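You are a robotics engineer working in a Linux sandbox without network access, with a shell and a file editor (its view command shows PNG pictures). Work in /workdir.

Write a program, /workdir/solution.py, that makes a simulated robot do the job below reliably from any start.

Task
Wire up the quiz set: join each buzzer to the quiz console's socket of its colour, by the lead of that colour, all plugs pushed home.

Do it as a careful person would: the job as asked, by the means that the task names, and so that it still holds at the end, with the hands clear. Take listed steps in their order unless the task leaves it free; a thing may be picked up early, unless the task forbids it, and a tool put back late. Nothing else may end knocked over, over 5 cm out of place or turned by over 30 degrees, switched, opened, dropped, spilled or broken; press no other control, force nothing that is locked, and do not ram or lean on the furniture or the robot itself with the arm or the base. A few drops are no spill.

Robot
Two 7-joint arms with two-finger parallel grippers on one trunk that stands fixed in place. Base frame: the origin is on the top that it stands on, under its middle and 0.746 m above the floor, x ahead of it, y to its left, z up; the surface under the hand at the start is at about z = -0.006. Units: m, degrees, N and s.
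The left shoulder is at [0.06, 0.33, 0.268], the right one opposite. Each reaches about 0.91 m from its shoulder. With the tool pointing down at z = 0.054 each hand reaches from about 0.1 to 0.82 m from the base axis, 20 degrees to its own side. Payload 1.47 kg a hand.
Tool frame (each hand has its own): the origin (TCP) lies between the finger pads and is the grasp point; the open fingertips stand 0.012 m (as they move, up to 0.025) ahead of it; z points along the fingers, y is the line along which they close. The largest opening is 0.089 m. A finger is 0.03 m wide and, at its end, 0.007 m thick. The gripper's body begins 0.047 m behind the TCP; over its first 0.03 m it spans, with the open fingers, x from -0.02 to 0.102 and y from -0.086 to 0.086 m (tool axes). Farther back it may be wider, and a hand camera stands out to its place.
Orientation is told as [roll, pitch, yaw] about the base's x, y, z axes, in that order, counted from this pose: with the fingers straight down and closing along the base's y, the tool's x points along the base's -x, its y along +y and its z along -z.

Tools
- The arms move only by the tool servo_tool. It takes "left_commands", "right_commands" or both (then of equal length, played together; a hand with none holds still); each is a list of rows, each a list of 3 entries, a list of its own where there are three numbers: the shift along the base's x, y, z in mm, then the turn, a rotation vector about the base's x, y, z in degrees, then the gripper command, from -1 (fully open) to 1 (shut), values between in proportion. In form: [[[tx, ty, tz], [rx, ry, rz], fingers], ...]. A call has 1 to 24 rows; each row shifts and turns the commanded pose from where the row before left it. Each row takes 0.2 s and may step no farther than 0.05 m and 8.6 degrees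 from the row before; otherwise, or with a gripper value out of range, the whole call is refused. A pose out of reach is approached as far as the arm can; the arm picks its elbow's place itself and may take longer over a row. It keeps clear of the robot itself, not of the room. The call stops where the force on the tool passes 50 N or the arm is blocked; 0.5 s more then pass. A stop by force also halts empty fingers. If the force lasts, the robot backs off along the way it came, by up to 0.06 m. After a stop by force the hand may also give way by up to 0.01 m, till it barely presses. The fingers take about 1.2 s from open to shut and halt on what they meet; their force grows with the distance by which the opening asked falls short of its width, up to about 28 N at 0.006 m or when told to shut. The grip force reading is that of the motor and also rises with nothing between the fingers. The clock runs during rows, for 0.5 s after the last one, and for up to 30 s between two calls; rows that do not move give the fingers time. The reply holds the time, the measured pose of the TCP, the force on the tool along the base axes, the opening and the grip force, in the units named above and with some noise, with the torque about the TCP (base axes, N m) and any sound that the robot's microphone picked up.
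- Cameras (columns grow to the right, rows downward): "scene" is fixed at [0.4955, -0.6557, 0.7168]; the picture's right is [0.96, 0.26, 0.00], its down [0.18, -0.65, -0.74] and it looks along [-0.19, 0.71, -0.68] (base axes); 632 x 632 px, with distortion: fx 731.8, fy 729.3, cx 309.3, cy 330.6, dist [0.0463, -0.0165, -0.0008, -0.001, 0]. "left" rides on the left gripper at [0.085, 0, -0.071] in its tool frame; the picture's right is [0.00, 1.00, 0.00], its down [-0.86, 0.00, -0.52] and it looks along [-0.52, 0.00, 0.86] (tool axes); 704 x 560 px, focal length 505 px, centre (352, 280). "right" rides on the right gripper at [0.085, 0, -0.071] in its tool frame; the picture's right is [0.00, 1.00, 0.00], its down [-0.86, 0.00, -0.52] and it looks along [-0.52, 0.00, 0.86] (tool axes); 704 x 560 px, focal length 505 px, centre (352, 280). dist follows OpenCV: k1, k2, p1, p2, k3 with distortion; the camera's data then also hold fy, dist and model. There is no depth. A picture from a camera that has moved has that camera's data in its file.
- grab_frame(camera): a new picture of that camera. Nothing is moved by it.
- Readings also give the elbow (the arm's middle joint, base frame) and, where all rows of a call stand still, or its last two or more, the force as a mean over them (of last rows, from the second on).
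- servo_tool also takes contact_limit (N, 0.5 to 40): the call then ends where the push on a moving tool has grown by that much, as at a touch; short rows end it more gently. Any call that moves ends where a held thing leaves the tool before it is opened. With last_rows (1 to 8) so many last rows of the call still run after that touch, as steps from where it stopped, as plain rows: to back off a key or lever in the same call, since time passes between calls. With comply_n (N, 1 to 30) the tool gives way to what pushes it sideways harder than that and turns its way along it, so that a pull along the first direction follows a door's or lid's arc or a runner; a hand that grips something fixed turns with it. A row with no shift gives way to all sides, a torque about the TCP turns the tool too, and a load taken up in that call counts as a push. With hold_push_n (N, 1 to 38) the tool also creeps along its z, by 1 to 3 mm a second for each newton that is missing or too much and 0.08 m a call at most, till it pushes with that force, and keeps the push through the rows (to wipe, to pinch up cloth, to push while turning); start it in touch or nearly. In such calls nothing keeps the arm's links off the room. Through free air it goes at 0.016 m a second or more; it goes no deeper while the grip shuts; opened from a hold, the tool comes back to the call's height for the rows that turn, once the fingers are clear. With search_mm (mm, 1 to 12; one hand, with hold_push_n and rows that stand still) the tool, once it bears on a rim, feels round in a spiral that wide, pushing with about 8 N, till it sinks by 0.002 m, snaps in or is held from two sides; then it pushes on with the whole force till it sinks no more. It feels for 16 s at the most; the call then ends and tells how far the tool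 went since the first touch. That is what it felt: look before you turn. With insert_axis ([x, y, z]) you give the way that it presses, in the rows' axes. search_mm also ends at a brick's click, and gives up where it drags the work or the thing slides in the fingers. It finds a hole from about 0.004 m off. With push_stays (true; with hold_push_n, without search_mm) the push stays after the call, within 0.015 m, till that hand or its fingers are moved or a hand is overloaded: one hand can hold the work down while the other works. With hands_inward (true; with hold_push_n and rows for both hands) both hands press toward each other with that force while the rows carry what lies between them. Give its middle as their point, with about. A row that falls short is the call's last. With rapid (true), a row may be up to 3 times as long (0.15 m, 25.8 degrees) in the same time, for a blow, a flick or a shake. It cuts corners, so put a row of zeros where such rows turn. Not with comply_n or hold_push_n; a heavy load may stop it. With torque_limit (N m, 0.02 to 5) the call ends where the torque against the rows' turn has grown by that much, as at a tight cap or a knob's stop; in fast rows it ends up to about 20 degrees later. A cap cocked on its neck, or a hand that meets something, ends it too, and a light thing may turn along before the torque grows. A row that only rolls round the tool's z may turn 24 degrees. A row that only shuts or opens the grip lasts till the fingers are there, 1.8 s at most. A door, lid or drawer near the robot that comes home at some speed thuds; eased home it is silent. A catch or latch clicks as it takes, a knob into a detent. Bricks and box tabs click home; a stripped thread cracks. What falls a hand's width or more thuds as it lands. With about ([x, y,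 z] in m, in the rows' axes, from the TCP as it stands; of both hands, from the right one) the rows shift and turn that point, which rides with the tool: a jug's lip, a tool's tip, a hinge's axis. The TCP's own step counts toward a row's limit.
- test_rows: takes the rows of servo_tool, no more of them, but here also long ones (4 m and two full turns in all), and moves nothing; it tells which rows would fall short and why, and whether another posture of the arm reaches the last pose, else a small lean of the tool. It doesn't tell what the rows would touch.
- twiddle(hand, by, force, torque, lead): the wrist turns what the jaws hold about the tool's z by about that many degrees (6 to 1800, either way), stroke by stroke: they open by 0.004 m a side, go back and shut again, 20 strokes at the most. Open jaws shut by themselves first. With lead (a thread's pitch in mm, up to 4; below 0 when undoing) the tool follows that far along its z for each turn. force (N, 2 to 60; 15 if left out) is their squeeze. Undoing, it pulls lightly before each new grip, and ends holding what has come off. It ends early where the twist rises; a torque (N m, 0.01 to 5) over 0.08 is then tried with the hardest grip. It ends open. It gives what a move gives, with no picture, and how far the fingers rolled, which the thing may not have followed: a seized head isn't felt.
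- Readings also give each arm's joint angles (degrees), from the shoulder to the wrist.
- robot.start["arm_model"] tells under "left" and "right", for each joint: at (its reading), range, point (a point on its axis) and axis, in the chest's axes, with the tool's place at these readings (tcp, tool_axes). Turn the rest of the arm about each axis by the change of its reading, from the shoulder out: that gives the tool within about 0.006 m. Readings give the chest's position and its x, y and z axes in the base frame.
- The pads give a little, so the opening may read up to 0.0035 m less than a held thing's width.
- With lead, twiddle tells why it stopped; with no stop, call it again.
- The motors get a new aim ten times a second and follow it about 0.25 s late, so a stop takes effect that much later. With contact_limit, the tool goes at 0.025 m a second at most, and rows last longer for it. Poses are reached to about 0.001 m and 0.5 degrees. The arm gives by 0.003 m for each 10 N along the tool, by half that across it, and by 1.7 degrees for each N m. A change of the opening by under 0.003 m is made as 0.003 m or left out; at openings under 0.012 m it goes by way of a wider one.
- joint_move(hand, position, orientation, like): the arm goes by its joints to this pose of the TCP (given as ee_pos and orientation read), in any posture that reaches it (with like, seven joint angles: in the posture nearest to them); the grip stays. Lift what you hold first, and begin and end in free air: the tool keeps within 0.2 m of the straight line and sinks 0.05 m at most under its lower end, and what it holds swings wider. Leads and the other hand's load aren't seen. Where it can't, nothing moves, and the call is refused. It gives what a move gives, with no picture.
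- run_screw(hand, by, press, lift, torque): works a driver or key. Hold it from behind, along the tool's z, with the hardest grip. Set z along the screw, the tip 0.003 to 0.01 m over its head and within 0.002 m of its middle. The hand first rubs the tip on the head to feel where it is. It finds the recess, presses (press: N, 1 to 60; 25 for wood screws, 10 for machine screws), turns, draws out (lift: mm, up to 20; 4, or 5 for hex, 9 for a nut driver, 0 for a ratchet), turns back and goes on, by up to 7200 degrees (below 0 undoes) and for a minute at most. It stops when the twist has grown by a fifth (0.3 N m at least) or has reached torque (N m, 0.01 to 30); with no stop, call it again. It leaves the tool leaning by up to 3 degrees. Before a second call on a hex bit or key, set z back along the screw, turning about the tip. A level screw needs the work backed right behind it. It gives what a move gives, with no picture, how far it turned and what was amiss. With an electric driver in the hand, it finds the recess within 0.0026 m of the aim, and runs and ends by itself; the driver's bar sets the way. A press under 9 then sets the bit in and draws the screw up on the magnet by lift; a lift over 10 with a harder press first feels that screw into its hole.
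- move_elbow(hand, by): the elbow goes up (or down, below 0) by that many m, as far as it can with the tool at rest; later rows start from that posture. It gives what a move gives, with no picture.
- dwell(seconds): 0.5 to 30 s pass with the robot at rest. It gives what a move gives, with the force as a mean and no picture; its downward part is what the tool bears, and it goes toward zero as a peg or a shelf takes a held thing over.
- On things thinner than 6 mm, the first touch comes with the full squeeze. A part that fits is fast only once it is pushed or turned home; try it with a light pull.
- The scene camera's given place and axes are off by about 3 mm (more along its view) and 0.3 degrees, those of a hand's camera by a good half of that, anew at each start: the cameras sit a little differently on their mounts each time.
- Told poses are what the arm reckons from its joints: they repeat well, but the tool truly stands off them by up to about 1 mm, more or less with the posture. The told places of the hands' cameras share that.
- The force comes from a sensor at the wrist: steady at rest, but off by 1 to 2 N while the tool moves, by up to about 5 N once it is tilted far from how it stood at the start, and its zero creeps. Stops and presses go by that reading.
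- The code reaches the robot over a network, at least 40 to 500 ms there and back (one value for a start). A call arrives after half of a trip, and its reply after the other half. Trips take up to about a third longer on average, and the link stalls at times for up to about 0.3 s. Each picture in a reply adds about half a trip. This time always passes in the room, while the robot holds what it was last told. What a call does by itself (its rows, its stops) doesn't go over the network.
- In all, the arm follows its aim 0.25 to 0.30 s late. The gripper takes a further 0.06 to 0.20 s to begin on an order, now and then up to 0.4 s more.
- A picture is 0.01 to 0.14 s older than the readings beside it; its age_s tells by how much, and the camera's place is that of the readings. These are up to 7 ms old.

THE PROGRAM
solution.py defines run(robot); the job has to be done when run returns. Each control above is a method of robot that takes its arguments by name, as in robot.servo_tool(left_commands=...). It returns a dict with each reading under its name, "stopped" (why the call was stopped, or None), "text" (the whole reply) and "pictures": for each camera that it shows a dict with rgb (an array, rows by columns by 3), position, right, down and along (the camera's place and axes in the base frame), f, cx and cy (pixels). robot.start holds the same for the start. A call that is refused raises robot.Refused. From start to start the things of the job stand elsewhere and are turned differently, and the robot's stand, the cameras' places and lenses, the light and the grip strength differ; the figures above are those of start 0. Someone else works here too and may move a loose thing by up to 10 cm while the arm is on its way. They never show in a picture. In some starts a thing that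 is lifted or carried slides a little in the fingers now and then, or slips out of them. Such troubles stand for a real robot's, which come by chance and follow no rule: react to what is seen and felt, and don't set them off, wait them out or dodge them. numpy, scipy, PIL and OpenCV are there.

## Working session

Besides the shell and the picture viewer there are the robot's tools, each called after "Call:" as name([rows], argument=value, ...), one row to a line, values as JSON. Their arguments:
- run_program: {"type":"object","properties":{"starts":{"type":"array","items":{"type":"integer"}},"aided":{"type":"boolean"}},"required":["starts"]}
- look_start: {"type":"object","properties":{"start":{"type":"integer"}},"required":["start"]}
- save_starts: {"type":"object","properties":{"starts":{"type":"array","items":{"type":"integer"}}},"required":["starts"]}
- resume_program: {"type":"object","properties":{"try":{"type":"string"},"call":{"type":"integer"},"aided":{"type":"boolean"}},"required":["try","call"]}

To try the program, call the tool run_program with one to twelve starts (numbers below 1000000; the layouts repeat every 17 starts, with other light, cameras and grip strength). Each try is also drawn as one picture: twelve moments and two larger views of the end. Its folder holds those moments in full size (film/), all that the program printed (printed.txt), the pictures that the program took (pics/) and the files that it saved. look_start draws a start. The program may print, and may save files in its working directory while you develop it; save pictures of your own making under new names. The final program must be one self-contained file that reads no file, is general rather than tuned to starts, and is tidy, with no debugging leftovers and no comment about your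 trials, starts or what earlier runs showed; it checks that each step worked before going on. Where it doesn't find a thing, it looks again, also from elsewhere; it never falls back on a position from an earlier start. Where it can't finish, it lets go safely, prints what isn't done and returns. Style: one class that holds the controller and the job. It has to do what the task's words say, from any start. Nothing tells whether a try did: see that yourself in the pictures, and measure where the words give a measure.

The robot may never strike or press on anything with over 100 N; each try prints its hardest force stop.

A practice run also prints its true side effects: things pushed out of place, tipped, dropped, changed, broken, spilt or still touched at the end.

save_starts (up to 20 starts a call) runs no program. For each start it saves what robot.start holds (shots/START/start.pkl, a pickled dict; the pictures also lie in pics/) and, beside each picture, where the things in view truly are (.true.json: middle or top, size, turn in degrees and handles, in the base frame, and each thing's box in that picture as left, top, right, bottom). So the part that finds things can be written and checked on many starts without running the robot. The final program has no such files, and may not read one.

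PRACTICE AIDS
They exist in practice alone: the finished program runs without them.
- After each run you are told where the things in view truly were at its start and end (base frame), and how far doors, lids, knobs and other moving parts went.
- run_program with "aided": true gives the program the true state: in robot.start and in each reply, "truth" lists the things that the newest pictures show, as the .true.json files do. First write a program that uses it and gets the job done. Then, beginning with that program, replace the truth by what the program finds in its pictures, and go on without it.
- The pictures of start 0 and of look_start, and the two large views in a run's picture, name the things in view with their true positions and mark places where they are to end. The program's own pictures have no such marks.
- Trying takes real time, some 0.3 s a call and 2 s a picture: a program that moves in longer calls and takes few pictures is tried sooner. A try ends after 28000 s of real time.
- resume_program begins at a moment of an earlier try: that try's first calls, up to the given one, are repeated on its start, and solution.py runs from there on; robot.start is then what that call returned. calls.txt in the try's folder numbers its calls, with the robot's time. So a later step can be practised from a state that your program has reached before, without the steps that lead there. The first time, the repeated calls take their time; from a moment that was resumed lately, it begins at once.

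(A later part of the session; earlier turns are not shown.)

View /workdir/view/scenes0.png

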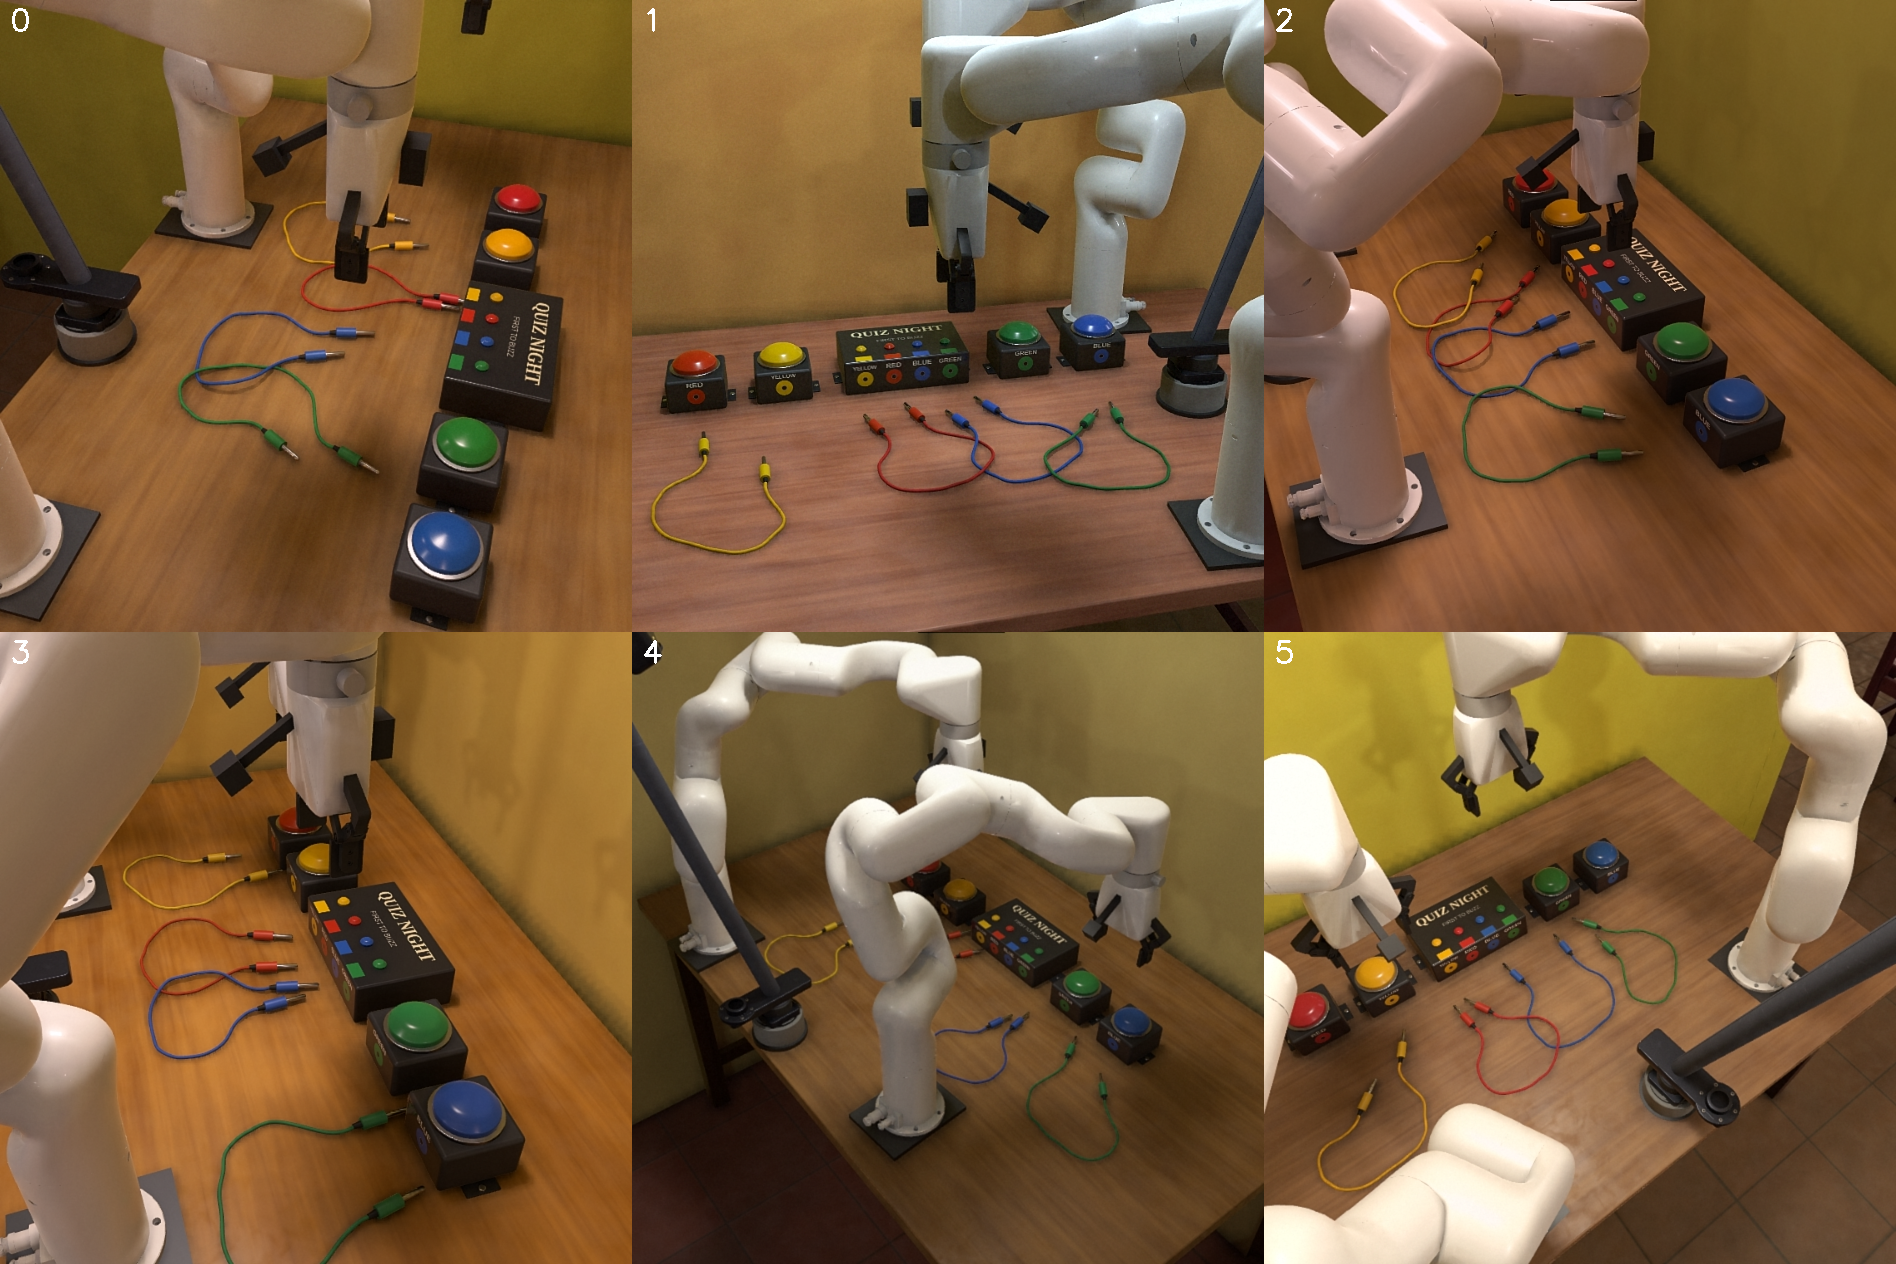

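View /workdir/view/scenes1.png

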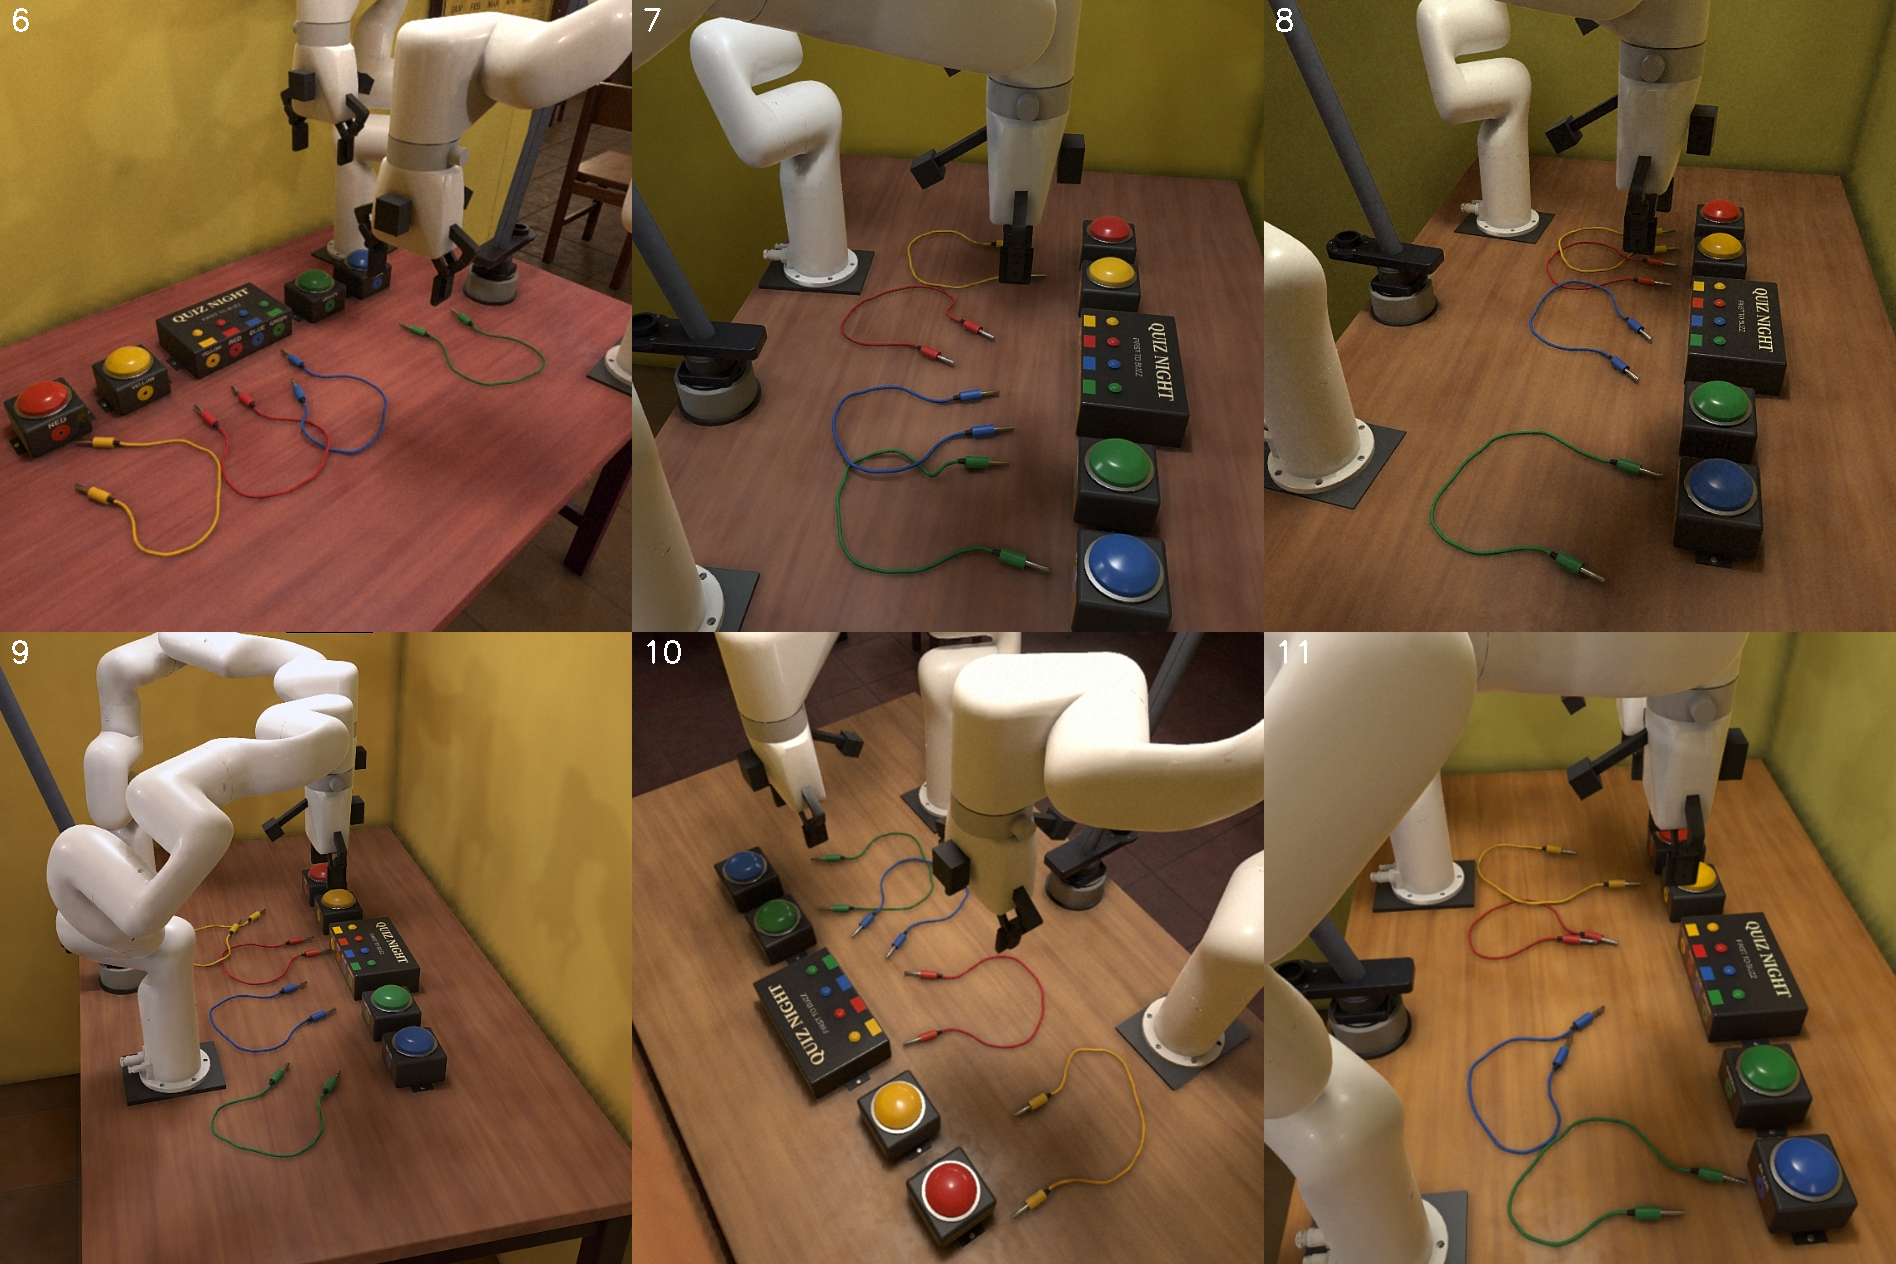

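View /workdir/view/scenes2.png

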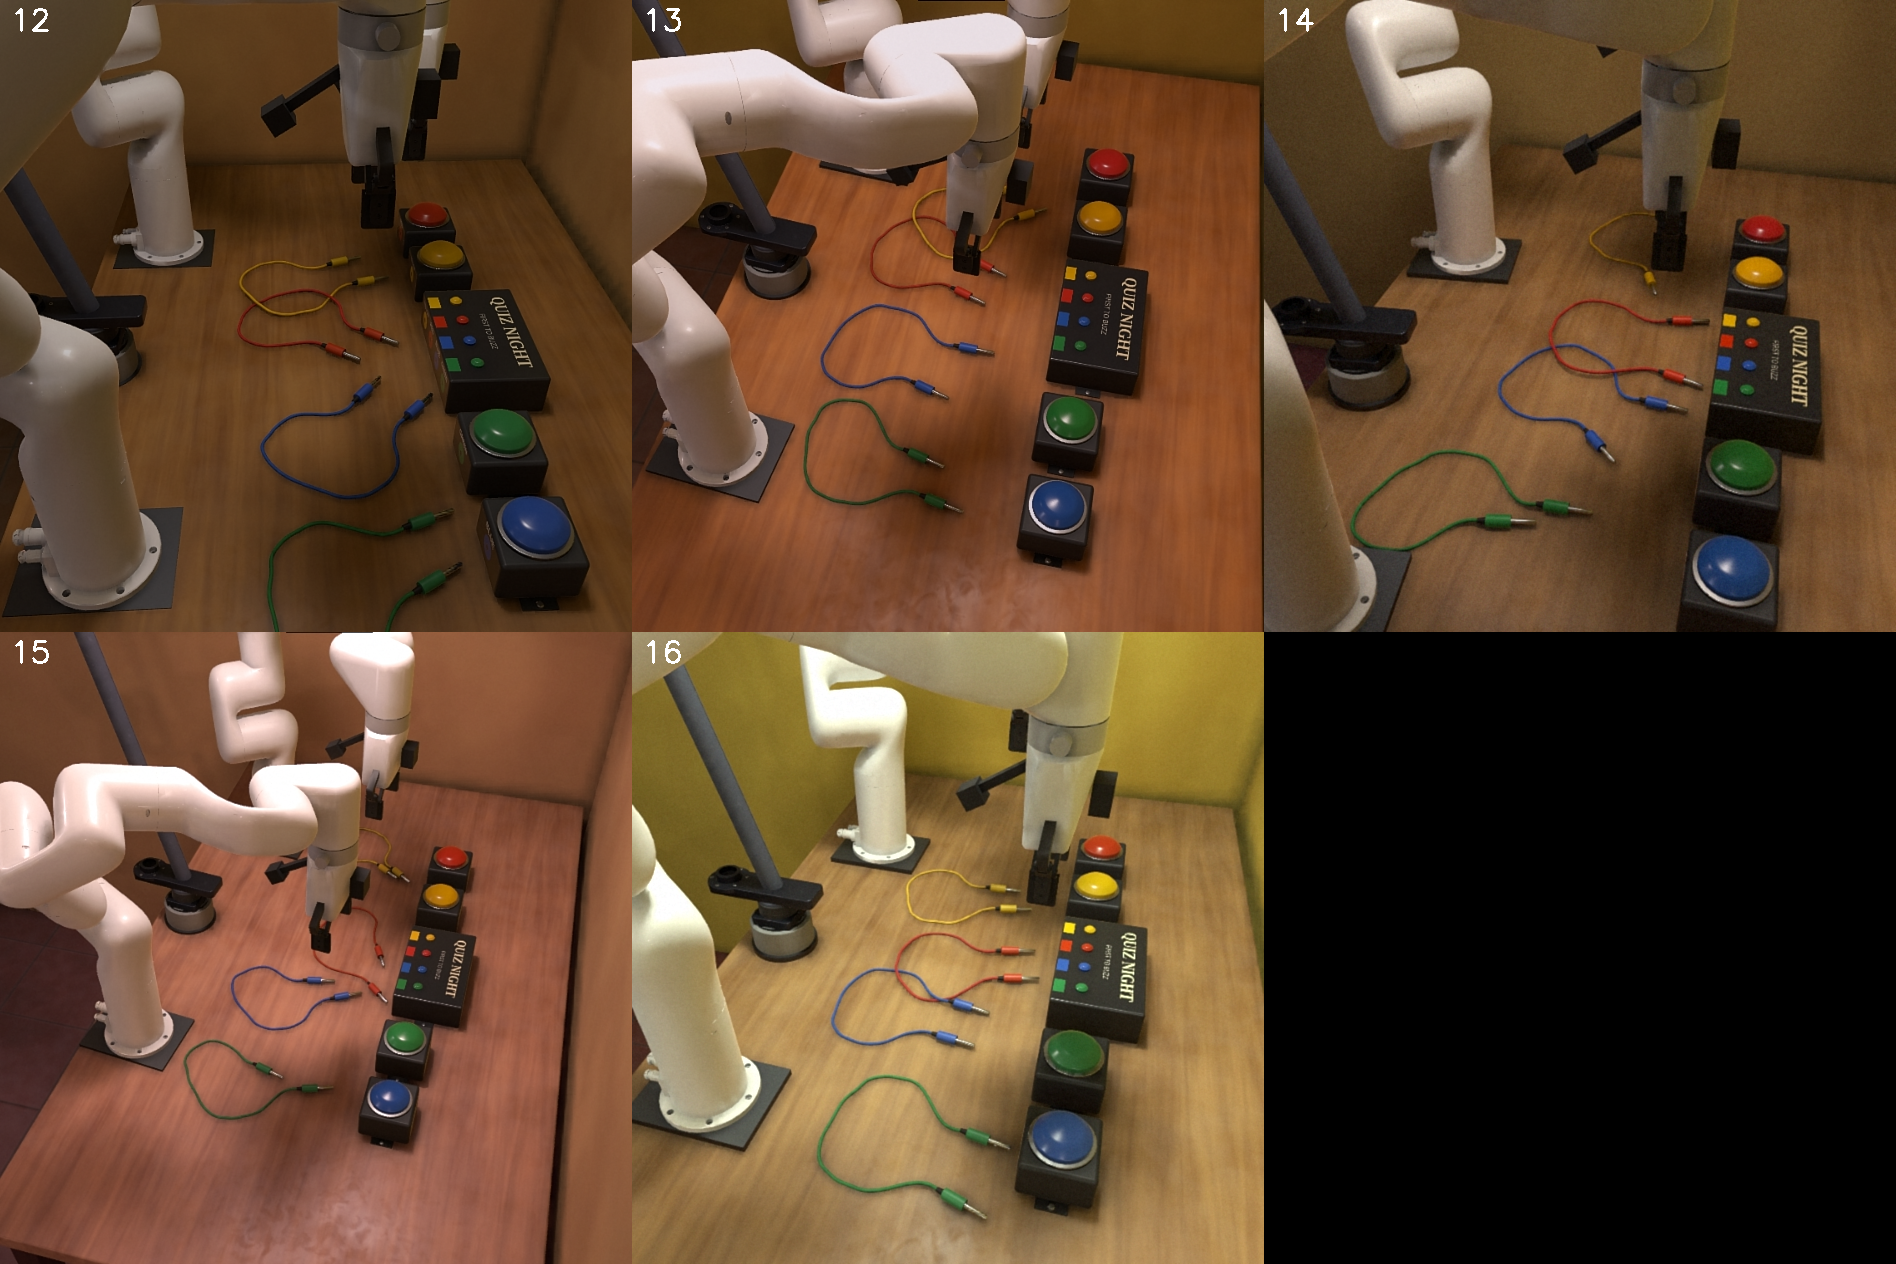

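```bash
cd /workdir; python3 -c "
import cv2, numpy as np
for k,grp in enumerate([range(0,9),range(9,17)]):
    ims=[np.hstack([cv2.imread(f'shots/{i}/pics/000_right.png'),cv2.imread(f'shots/{i}/pics/000_left.png')]) for i in grp]
    for i,im in zip(grp,ims): cv2.putText(im,str(i),(10,50),0,2,(255,255,255),3)
    ims=[cv2.resize(i,(704,280),interpolation=cv2.INTER_AREA) for i in ims]
    while len(ims)<10: ims.append(np.zeros_like(ims[0]))
    cv2.imwrite(f'view/hands{k}.png',np.hstack([np.vstack(ims[:5]),np.vstack(ims[5:])]))
import json,pickle
for i in range(17):
    d=pickle.load(open(f'shots/{i}/start.pkl','rb'))
    t=json.load(open(f'shots/{i}/pics/000_scene.true.json'))
    print(i,d['left_ee_pos'],d['left_orientation'],d['right_ee_pos'],d['right_orientation'],[round(d['pictures'][c]['f']) for c in ('left','right')], d['pictures']['left']['rgb'].shape, 'dist' in d['pictures']['left'])
    print('   ',' '.join(f\"{x['name'][0]}({x['centre'][0]:.2f},{x['centre'][1]:.2f},{x['centre'][2]:.3f};{x['yaw']+90:.0f},{x['tilt']})\" for x in t['things'] if 'plug' in x['name']), set(tuple(x['size']) for x in t['things'] if 'plug' in x['name']), [x['name'] for x in t['things'] if 'plug' not in x['name'] and 'lead' not in x['name']])
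"
```

```text
0 [0.4402, 0.4411, 0.3411] [0.0, 0.0, 0.0] [0.3868, -0.0622, 0.2835] [0.1, 0.0, 0.0] [505, 505] (560, 704, 3) False
    y(0.39,0.34,0.001;17,90) y(0.35,0.41,0.001;-3,90) r(0.46,0.20,0.001;1,90) r(0.48,0.22,0.001;-2,90) b(0.35,0.10,0.001;14,90) b(0.32,0.05,0.001;22,90) g(0.41,-0.12,0.001;-21,90) g(0.31,-0.12,0.001;-30,90) {(0.014, 0.014, 0.066)} []
1 [0.4139, 0.2069, 0.2952] [0.1, 0.1, 0.0] [0.3796, -0.0938, 0.3472] [-0.1, -0.1, 0.2] [505, 505] (560, 704, 3) False
    y(0.67,0.12,0.001;-84,90) y(0.76,0.04,0.001;-82,90) r(0.45,-0.01,0.001;-68,90) r(0.51,0.02,0.001;-66,90) b(0.38,0.02,0.001;-65,87) b(0.33,-0.02,0.001;-60,90) g(0.18,0.04,0.001;231,88) g(0.14,0.03,0.001;268,90) {(0.014, 0.014, 0.066)} []
2 [0.385, 0.0717, 0.3585] [0.0, 0.0, -0.1] [0.4058, -0.2211, 0.2733] [0.0, 0.0, 0.1] [505, 505] (560, 704, 3) False
    y(0.32,0.12,0.000;62,88) y(0.36,0.22,0.000;45,90) r(0.34,0.01,0.000;41,90) r(0.40,0.08,0.000;45,90) b(0.40,-0.05,0.000;16,90) b(0.40,-0.13,0.000;6,90) g(0.39,-0.28,0.000;-34,90) g(0.38,-0.36,0.000;-15,90) {(0.015, 0.015, 0.072)} []
3 [0.4319, 0.1649, 0.2729] [0.1, 0.0, -0.3] [0.3524, -0.1697, 0.3237] [0.0, 0.0, 0.1] [505, 505] (560, 704, 3) False
    y(0.40,0.27,-0.001;6,90) y(0.35,0.35,-0.001;-7,90) r(0.35,0.03,-0.001;-15,90) r(0.36,0.10,-0.001;-24,90) b(0.36,-0.02,-0.001;-14,90) b(0.34,-0.05,-0.001;3,90) g(0.39,-0.28,-0.001;2,90) g(0.36,-0.38,-0.001;10,90) {(0.015, 0.015, 0.072)} []
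4 [0.4626, -0.0187, 0.347] [0.0, 0.0, 0.1] [0.4403, -0.4654, 0.2628] [0.0, 0.0, 0.0] [505, 505] (560, 704, 3) False
    y(0.29,0.12,-0.002;-4,90) y(0.28,0.19,-0.002;-4,90) r(0.44,-0.08,-0.002;-21,90) r(0.47,-0.02,-0.002;-20,90) b(0.34,-0.28,-0.002;-9,90) b(0.37,-0.30,-0.002;7,90) g(0.40,-0.42,-0.002;25,90) g(0.36,-0.53,-0.002;48,90) {(0.014, 0.014, 0.066)} []
5 [0.3738, 0.2733, 0.318] [0.0, 0.0, 0.0] [0.4621, -0.0191, 0.364] [0.0, 0.0, 0.1] [505, 505] (560, 704, 3) False
    y(0.39,0.31,0.007;-38,90) y(0.34,0.41,0.007;-55,90) r(0.36,0.15,0.007;20,90) r(0.36,0.19,0.007;2,90) b(0.38,0.06,0.007;3,90) b(0.36,-0.07,0.007;-6,90) g(0.30,-0.13,0.007;-4,90) g(0.37,-0.14,0.007;26,90) {(0.015, 0.015, 0.069)} []
6 [0.4938, 0.1143, 0.2759] [0.0, 0.0, 0.0] [0.3574, -0.1593, 0.3482] [0.0, 0.0, 0.0] [505, 505] (560, 704, 3) False
    y(0.81,-0.19,0.002;-50,90) y(0.86,-0.11,0.002;-70,90) r(0.59,-0.12,0.002;265,90) r(0.66,-0.12,0.002;266,90) b(0.52,-0.06,0.002;243,90) b(0.46,-0.13,0.002;264,90) g(0.23,-0.03,0.002;-85,90) g(0.13,0.01,0.002;251,90) {(0.014, 0.014, 0.067)} []
7 [0.3832, 0.2595, 0.2971] [0.1, 0.3, 0.2] [0.3892, -0.0434, 0.2909] [0.1, 0.0, -0.1] [505, 505] (560, 704, 3) False
    y(0.41,0.34,0.001;8,90) y(0.38,0.44,0.001;-2,90) r(0.28,0.12,0.001;-29,90) r(0.34,0.19,0.001;-36,90) b(0.35,0.04,0.001;19,90) b(0.37,-0.03,0.001;15,90) g(0.37,-0.08,0.002;12,80) g(0.42,-0.22,0.001;-15,90) {(0.014, 0.014, 0.066)} []
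8 [0.367, 0.136, 0.3471] [0.0, 0.0, 0.0] [0.4273, -0.1794, 0.3092] [0.0, -0.1, -0.3] [505, 505] (560, 704, 3) False
    y(0.38,0.30,0.005;25,90) y(0.36,0.37,0.005;27,90) r(0.38,0.18,0.005;0,90) r(0.39,0.25,0.005;3,87) b(0.39,0.04,0.005;-42,90) b(0.39,-0.06,0.005;-38,90) g(0.45,-0.25,0.005;-6,90) g(0.41,-0.40,0.005;-14,90) {(0.014, 0.014, 0.067)} []
9 [0.4626, 0.0283, 0.3125] [0.0, -0.1, 0.0] [0.3498, -0.303, 0.3506] [0.0, 0.0, -0.1] [505, 505] (560, 704, 3) False
    y(0.26,0.14,-0.001;57,91) y(0.32,0.18,-0.001;40,90) r(0.41,-0.01,-0.001;3,90) r(0.39,0.05,-0.001;7,90) b(0.33,-0.13,-0.001;19,90) b(0.36,-0.24,-0.001;19,90) g(0.24,-0.39,-0.001;47,90) g(0.32,-0.43,-0.001;49,90) {(0.015, 0.015, 0.068)} []
10 [0.3565, 0.1622, 0.3508] [0.0, 0.0, 0.0] [0.4334, -0.1617, 0.2774] [0.0, 0.0, 0.0] [505, 505] (560, 704, 3) False
    y(0.33,0.29,0.002;-3,90) y(0.42,0.40,0.002;0,90) r(0.34,0.01,0.002;-40,90) r(0.41,0.11,0.002;-14,90) b(0.35,-0.07,0.002;26,90) b(0.38,-0.14,0.002;20,88) g(0.40,-0.20,0.002;-32,90) g(0.35,-0.32,0.002;-30,90) {(0.014, 0.014, 0.066)} []
11 [0.4002, 0.2323, 0.2813] [0.0, 0.0, -0.1] [0.3824, -0.0815, 0.3411] [0.0, 0.1, -0.1] [505, 505] (560, 704, 3) False
    y(0.40,0.30,-0.001;-4,90) y(0.30,0.41,-0.001;-21,90) r(0.31,0.16,-0.001;-13,90) r(0.34,0.16,-0.001;-28,90) b(0.31,-0.01,-0.001;36,90) b(0.27,-0.07,-0.001;63,90) g(0.44,-0.27,-0.001;-18,90) g(0.35,-0.31,-0.001;-5,90) {(0.014, 0.014, 0.066)} []
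12 [0.4442, 0.1293, 0.2883] [0.0, 0.0, 0.0] [0.3588, -0.1567, 0.35] [0.0, 0.0, 0.0] [505, 505] (560, 704, 3) False
    y(0.41,0.20,0.006;14,90) y(0.37,0.26,0.006;20,90) r(0.35,0.01,0.006;-35,90) r(0.41,0.04,0.006;-35,90) b(0.38,-0.08,0.006;49,90) b(0.44,-0.11,0.006;46,90) g(0.42,-0.30,0.006;19,90) g(0.42,-0.38,0.006;29,90) {(0.014, 0.014, 0.067)} []
13 [0.3703, 0.1277, 0.3143] [0.0, 0.0, 0.0] [0.369, -0.1301, 0.336] [0.0, 0.0, 0.0] [505, 505] (560, 704, 3) False
    y(0.37,0.26,0.001;38,90) y(0.33,0.31,0.001;39,90) r(0.32,0.04,0.001;-16,90) r(0.34,0.11,0.001;-16,88) b(0.36,-0.06,0.001;3,90) b(0.31,-0.15,0.001;-12,90) g(0.34,-0.26,0.001;-10,90) g(0.38,-0.32,0.001;-7,90) {(0.014, 0.014, 0.066)} []
14 [0.3853, 0.2566, 0.3043] [0.0, 0.0, 0.0] [0.3878, -0.0543, 0.2922] [0.0, 0.0, 0.0] [505, 505] (560, 704, 3) False
    y(0.38,0.29,-0.002;-75,90) y(0.38,0.37,-0.002;268,90) r(0.43,0.06,-0.002;-22,90) r(0.43,0.19,-0.002;6,90) b(0.40,0.00,-0.002;-12,90) b(0.33,-0.08,-0.002;-51,90) g(0.30,-0.18,-0.002;-4,90) g(0.23,-0.21,-0.002;5,90) {(0.014, 0.014, 0.067)} []
15 [0.379, 0.0966, 0.3265] [-0.1, 0.1, 0.1] [0.4004, -0.2326, 0.2974] [0.0, 0.0, -0.1] [505, 505] (560, 704, 3) False
    y(0.35,0.29,0.001;-30,90) y(0.38,0.29,0.001;-34,90) r(0.44,-0.08,0.001;-37,90) r(0.42,0.03,0.001;-59,90) b(0.33,-0.09,0.001;18,90) b(0.39,-0.10,0.001;35,90) g(0.32,-0.33,0.001;-11,90) g(0.41,-0.34,0.001;23,90) {(0.014, 0.014, 0.065)} []
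16 [0.3613, 0.1511, 0.3419] [0.0, 0.0, 0.0] [0.4437, -0.1315, 0.2926] [0.0, 0.0, 0.0] [505, 505] (560, 704, 3) False
    y(0.36,0.20,-0.003;13,90) y(0.33,0.26,-0.003;3,90) r(0.40,0.01,-0.003;15,90) r(0.39,0.08,-0.003;15,90) b(0.34,-0.07,-0.002;-5,88) b(0.34,-0.15,-0.003;-6,90) g(0.42,-0.30,-0.003;-7,90) g(0.41,-0.39,-0.003;-16,90) {(0.014, 0.014, 0.067)} []
```

View /workdir/view/hands0.png

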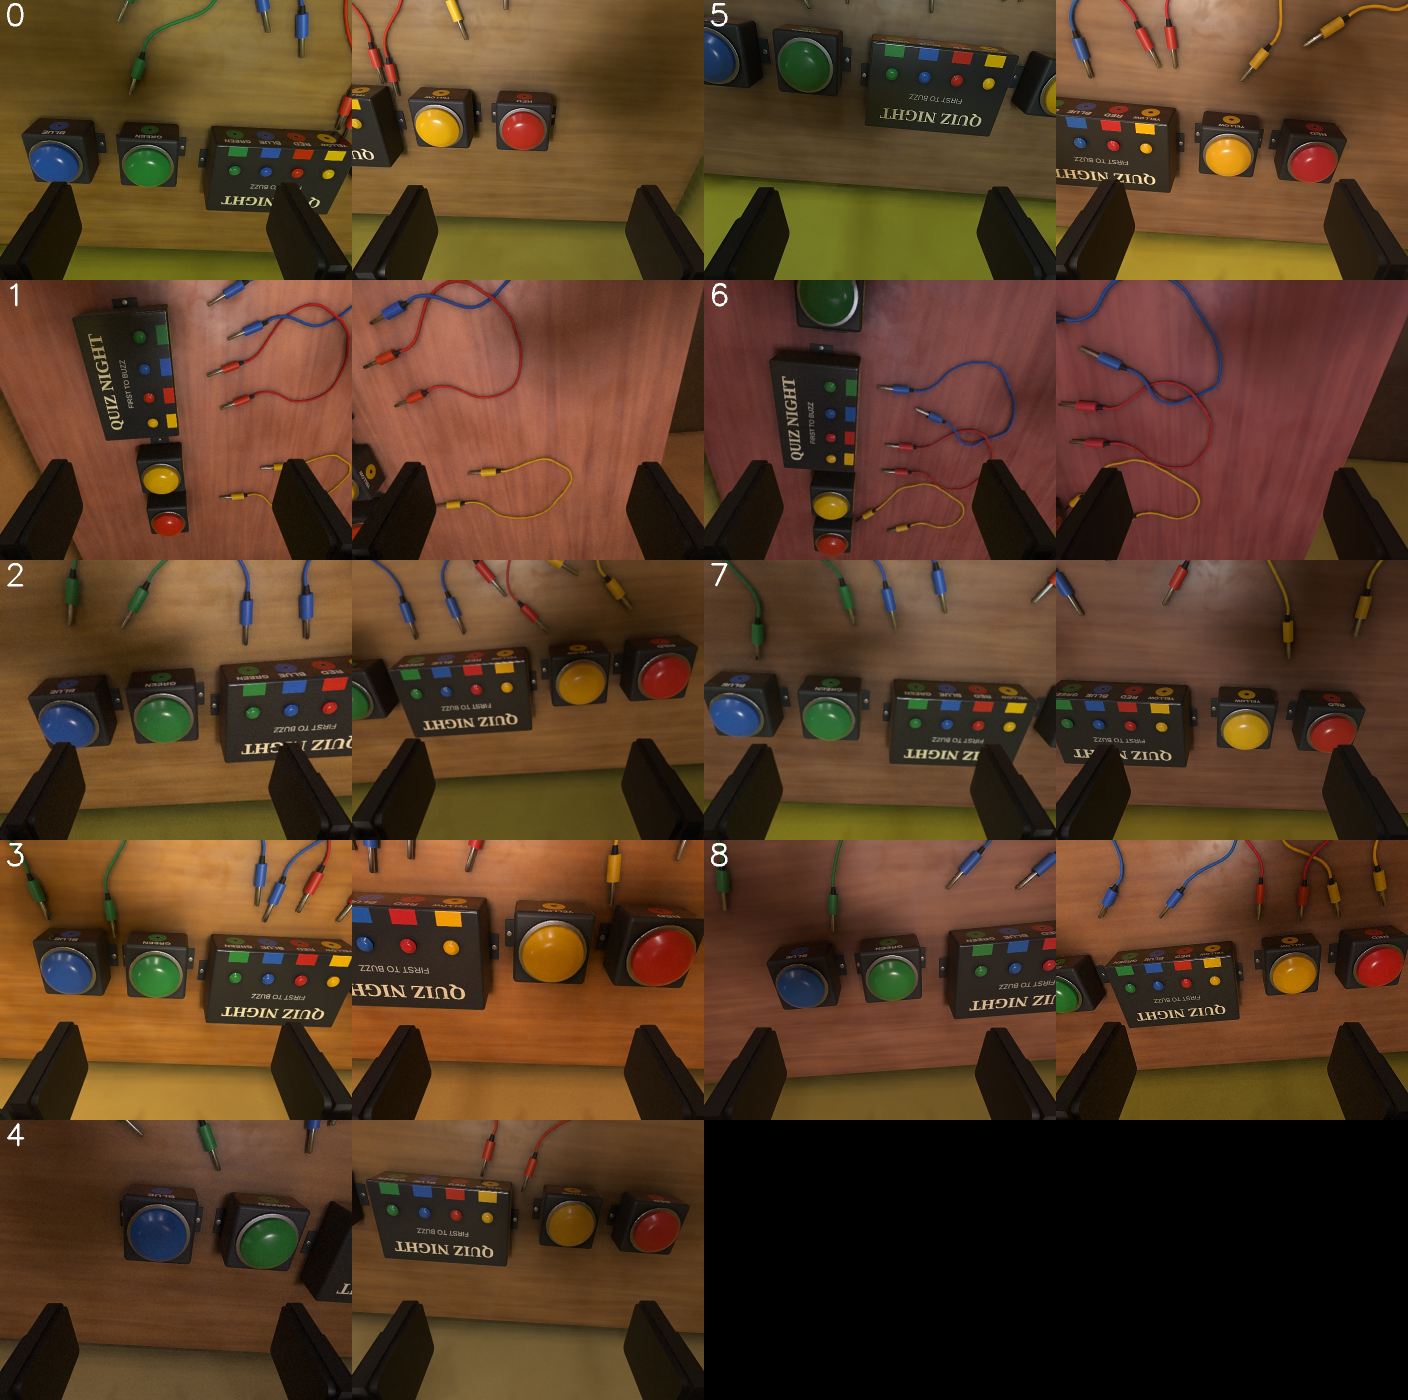

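View /workdir/view/hands1.png

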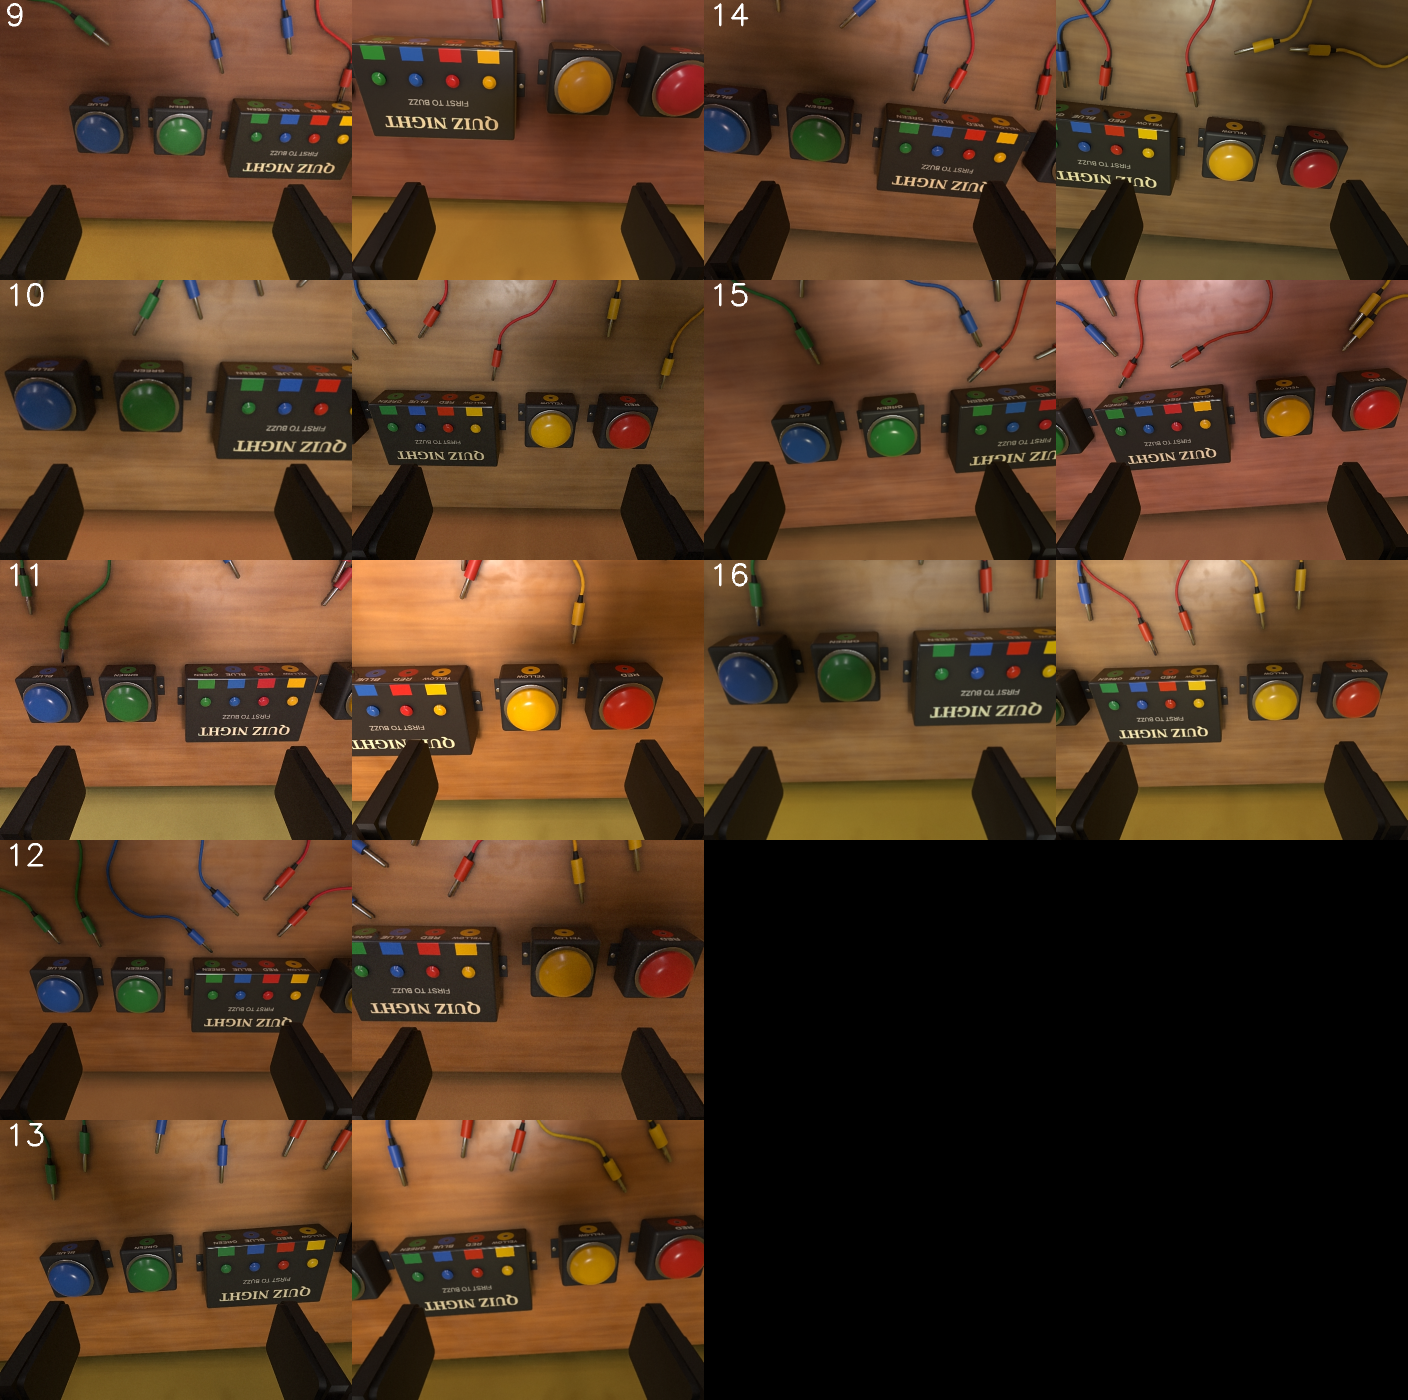

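```bash
cd /workdir; cat > solution.py <<'EOF'
import numpy as np, time, os, sys
from scipy.spatial.transform import Rotation as Rot
R0=np.diag([-1.,1,-1])
class J:
    def __init__(s,robot):
        s.r=robot; s.last=robot.start; s.g={'left':-1,'right':-1}
    def pose(s,h):
        return np.array(s.last[h+'_ee_pos']), Rot.from_euler('xyz',s.last[h+'_orientation'],degrees=True).as_matrix()@R0
    def go(s,h,p,rpy=(0,0,0),g=None,step=45,**kw):
        p0,Ra=s.pose(h)
        R=Rot.from_euler('xyz',rpy,degrees=True).as_matrix()@R0
        d=(np.array(p)-p0)*1000; w=Rot.from_matrix(R@Ra.T).as_rotvec(degrees=True)
        n=int(max(1,np.ceil(np.linalg.norm(d)/step),np.ceil(np.linalg.norm(w)/8)))
        if g is not None: s.g[h]=g
        rows=[[(d/n).tolist(),(w/n).tolist(),s.g[h]]]*n
        t=time.time()
        s.last=s.r.servo_tool(**{h+'_commands':rows},**kw)
        L=s.last
        print('go',h,np.round(p,4),rpy,'->',L[h+'_ee_pos'],L[h+'_orientation'],'F',L[h+'_contact_force'],'w',L[h+'_grip_width'],L[h+'_grip_force'],L['stopped'],'t',L['time_s'],list(L['pictures']),'%.1fs'%(time.time()-t))
    def look(s,c):
        t=time.time()
        r=s.r.grab_frame(camera=c); print('grab',c,'%.1fs'%(time.time()-t)); return r
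def run(robot):
    print(os.getcwd(),[a for a in dir(robot) if not a.startswith('_')])
    j=J(robot); h='right'
    j.go(h,(0.42,0.0,0.2)); print(j.last['text']); print(list(j.last))
    r=j.look(h); print(r['text']); print(list(r))
    for p,o in [((0.45,0.14,0.12),(0,0,0)),((0.45,0.08,0.12),(0,0,0)),((0.45,0.14,0.08),(0,-25,0)),((0.45,-0.03,0.08),(0,-25,0)),((0.45,-0.03,0.12),(0,0,0)),((0.30,-0.03,0.25),(0,15,0))]:
        j.go(h,p,o); j.look(h)
    t=[x for x in robot.start['truth'] if x['name']=='green plug'][0]; print(t)
    c=np.array(t['centre']); yaw=t['yaw']+90; d=np.array([np.cos(np.radians(yaw)),np.sin(np.radians(yaw)),0])
    b=c-0.006*d
    j.go(h,b+[0,0,0.12],(0,0,yaw),g=0.2); j.look(h)
    j.go(h,b+[0,0,0.05],(0,0,yaw)); j.look(h)
    j.go(h,b+[0,0,0.0],(0,0,yaw),step=5,contact_limit=4); j.look(h)
    p,_=j.pose(h)
    j.go(h,p+[0,0,0.004],(0,0,yaw))
    p,_=j.pose(h)
    j.go(h,p,(0,0,yaw),g=1); print(j.last['text']); j.look(h)
    j.go(h,p+[0,0,0.05],(0,0,yaw)); j.look(h)
    j.go(h,(0.45,-0.03,0.06),(0,0,0)); j.look(h); j.look('scene')
    print(robot.test_rows(right_commands=[[[400,0,0],[0,0,0],1]]))
EOF
```

```text
(no output)
```

Call:
run_program(starts=[0], aided=true)

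```text
start 0: the program ran to its end; ended at 28 s after 29 calls; force stops 0; side effects: quiz green lead a is still touched; picture: runs/002_start0/film.png
truly, at the start (base frame, m): yellow lead middle [0.247, 0.342, -0.004]; yellow plug middle [0.393, 0.335, 0.001], turned -73.0 degrees; yellow plug middle [0.351, 0.408, 0.001], turned -93.0 degrees; red lead middle [0.338, 0.21, -0.004]; red plug middle [0.461, 0.197, 0.001], turned -89.0 degrees; red plug middle [0.484, 0.216, 0.001], turned -92.0 degrees; blue lead middle [0.215, 0.04, -0.001]; blue plug middle [0.35, 0.103, 0.001], turned -76.0 degrees; blue plug middle [0.319, 0.047, 0.001], turned -68.0 degrees; green lead middle [0.25, -0.051, -0.003]; green plug middle [0.405, -0.118, 0.001], turned -111.0 degrees; green plug middle [0.31, -0.119, 0.001], turned -120.0 degrees
truly, at the end (base frame, m): yellow lead middle [0.247, 0.342, -0.004]; yellow plug middle [0.393, 0.335, 0.001], turned -73.0 degrees; yellow plug middle [0.351, 0.408, 0.001], turned -93.0 degrees; red lead middle [0.338, 0.21, -0.004]; red plug middle [0.461, 0.197, 0.001], turned -89.0 degrees; red plug middle [0.484, 0.216, 0.001], turned -92.0 degrees; blue lead middle [0.215, 0.04, -0.001]; blue plug middle [0.35, 0.103, 0.001], turned -75.0 degrees; blue plug middle [0.321, 0.047, 0.001], turned -70.0 degrees; green lead middle [0.262, -0.035, 0.005]; green plug middle [0.456, -0.03, 0.038], turned -90.0 degrees; green plug middle [0.31, -0.119, 0.001], turned -120.0 degrees
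61, 0.0725] [0.1, 0.5, -21.0] F [-0.2, 0.2, -0.4] w 0.0141 28.4 None t 24.6 [] 2.4s
grab right 1.0s
go right [ 0.45 -0.03  0.06] (0, 0, 0) -> [0.45, -0.0295, 0.0594] [0.0, -0.5, -0.4] F [0.1, 0.0, -0.7] w 0.0141 28.6 None t 26.6 [] 3.4s
grab right 1.0s
grab scene 1.2s
{'stopped': None, 'text': 'right hand would fall short: row 1 (row 1: the arm is stretched; short by 0.13 m and 0.0 degrees; no clear posture reaches the last pose from here)', 'right hand would fall short': 'row 1 (row 1: the arm is stretched; short by 0.13 m and 0.0 degrees; no clear posture reaches the last pose from here)', 'truth': [{'name': 'yellow lead', 'centre': [0.247, 0.342, -0.004], 'corners': [[0.176, 0.387, -0.004], [0.238, 0.258, -0.004], [0.363, 0.326, 0.001], [0.32, 0.41, 0.001]], 'top_z': 0.001}, {'name': 'yellow plug', 'centre': [0.393, 0.335, 0.001], 'size': [0.014, 0.014, 0.066], 'yaw': -73.0, 'tilt': 90, 'foot_top_z': [-0.006, 0.008]}, {'name': 'yellow plug', 'centre': [0.351, 0.408, 0.001], 'size': [0.014, 0.014, 0.066], 'yaw': -93.0, 'tilt': 90, 'foot_top_z': [-0.007, 0.008]}, {'name': 'red lead', 'centre': [0.338, 0.21, -0.004], 'corners': [[0.255, 0.215, -0.004], [0.279, 0.154, -0.004], [0.453, 0.217, 0.001], [0.357, 0.265, -0.004]], 'top_z': 0.001}, {'name': 'red plug', 'centre': [0.461, 0.197, 0.001], 'size': [0.014, 0.014, 0.066], 'yaw': -89.0, 'tilt': 90, 'foot_top_z': [-0.006, 0.008]}, {'name': 'red plug', 'centre': [0.484, 0.216, 0.001], 'size': [0.014, 0.014, 0.066], 'yaw': -92.0, 'tilt': 90, 'foot_top_z': [-0.006, 0.008]}, {'name': 'blue lead', 'centre': [0.215, 0.04, -0.001], 'corners': [[0.16, -0.023, -0.004], [0.216, -0.044, 0.009], [0.32, 0.095, 0.001], [0.202, 0.113, -0.004]], 'top_z': 0.011}, {'name': 'blue plug', 'centre': [0.35, 0.103, 0.001], 'size': [0.014, 0.014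, 0.066], 'yaw': -75.0, 'tilt': 90, 'foot_top_z': [-0.006, 0.008]}, {'name': 'blue plug', 'centre': [0.321, 0.047, 0.001], 'size': [0.014, 0.014, 0.066], 'yaw': -70.0, 'tilt': 90, 'foot_top_z': [-0.008, 0.01]}, {'name': 'green lead', 'centre': [0.262, -0.035, 0.005], 'corners': [[0.159, -0.048, 0.001], [0.194, -0.105, -0.003], [0.425, -0.029, 0.038], [0.338, 0.017, 0.012]], 'top_z': 0.038}, {'name': 'green plug', 'centre': [0.456, -0.03, 0.038], 'size': [0.014, 0.014, 0.066], 'yaw': -90.0, 'tilt': 91, 'foot_top_z': [0.03, 0.047]}, {'name': 'green plug', 'centre': [0.31, -0.119, 0.001], 'size': [0.014, 0.014, 0.066], 'yaw': -120.0, 'tilt': 90, 'foot_top_z': [-0.006, 0.008]}], 'pictures': {}}
```

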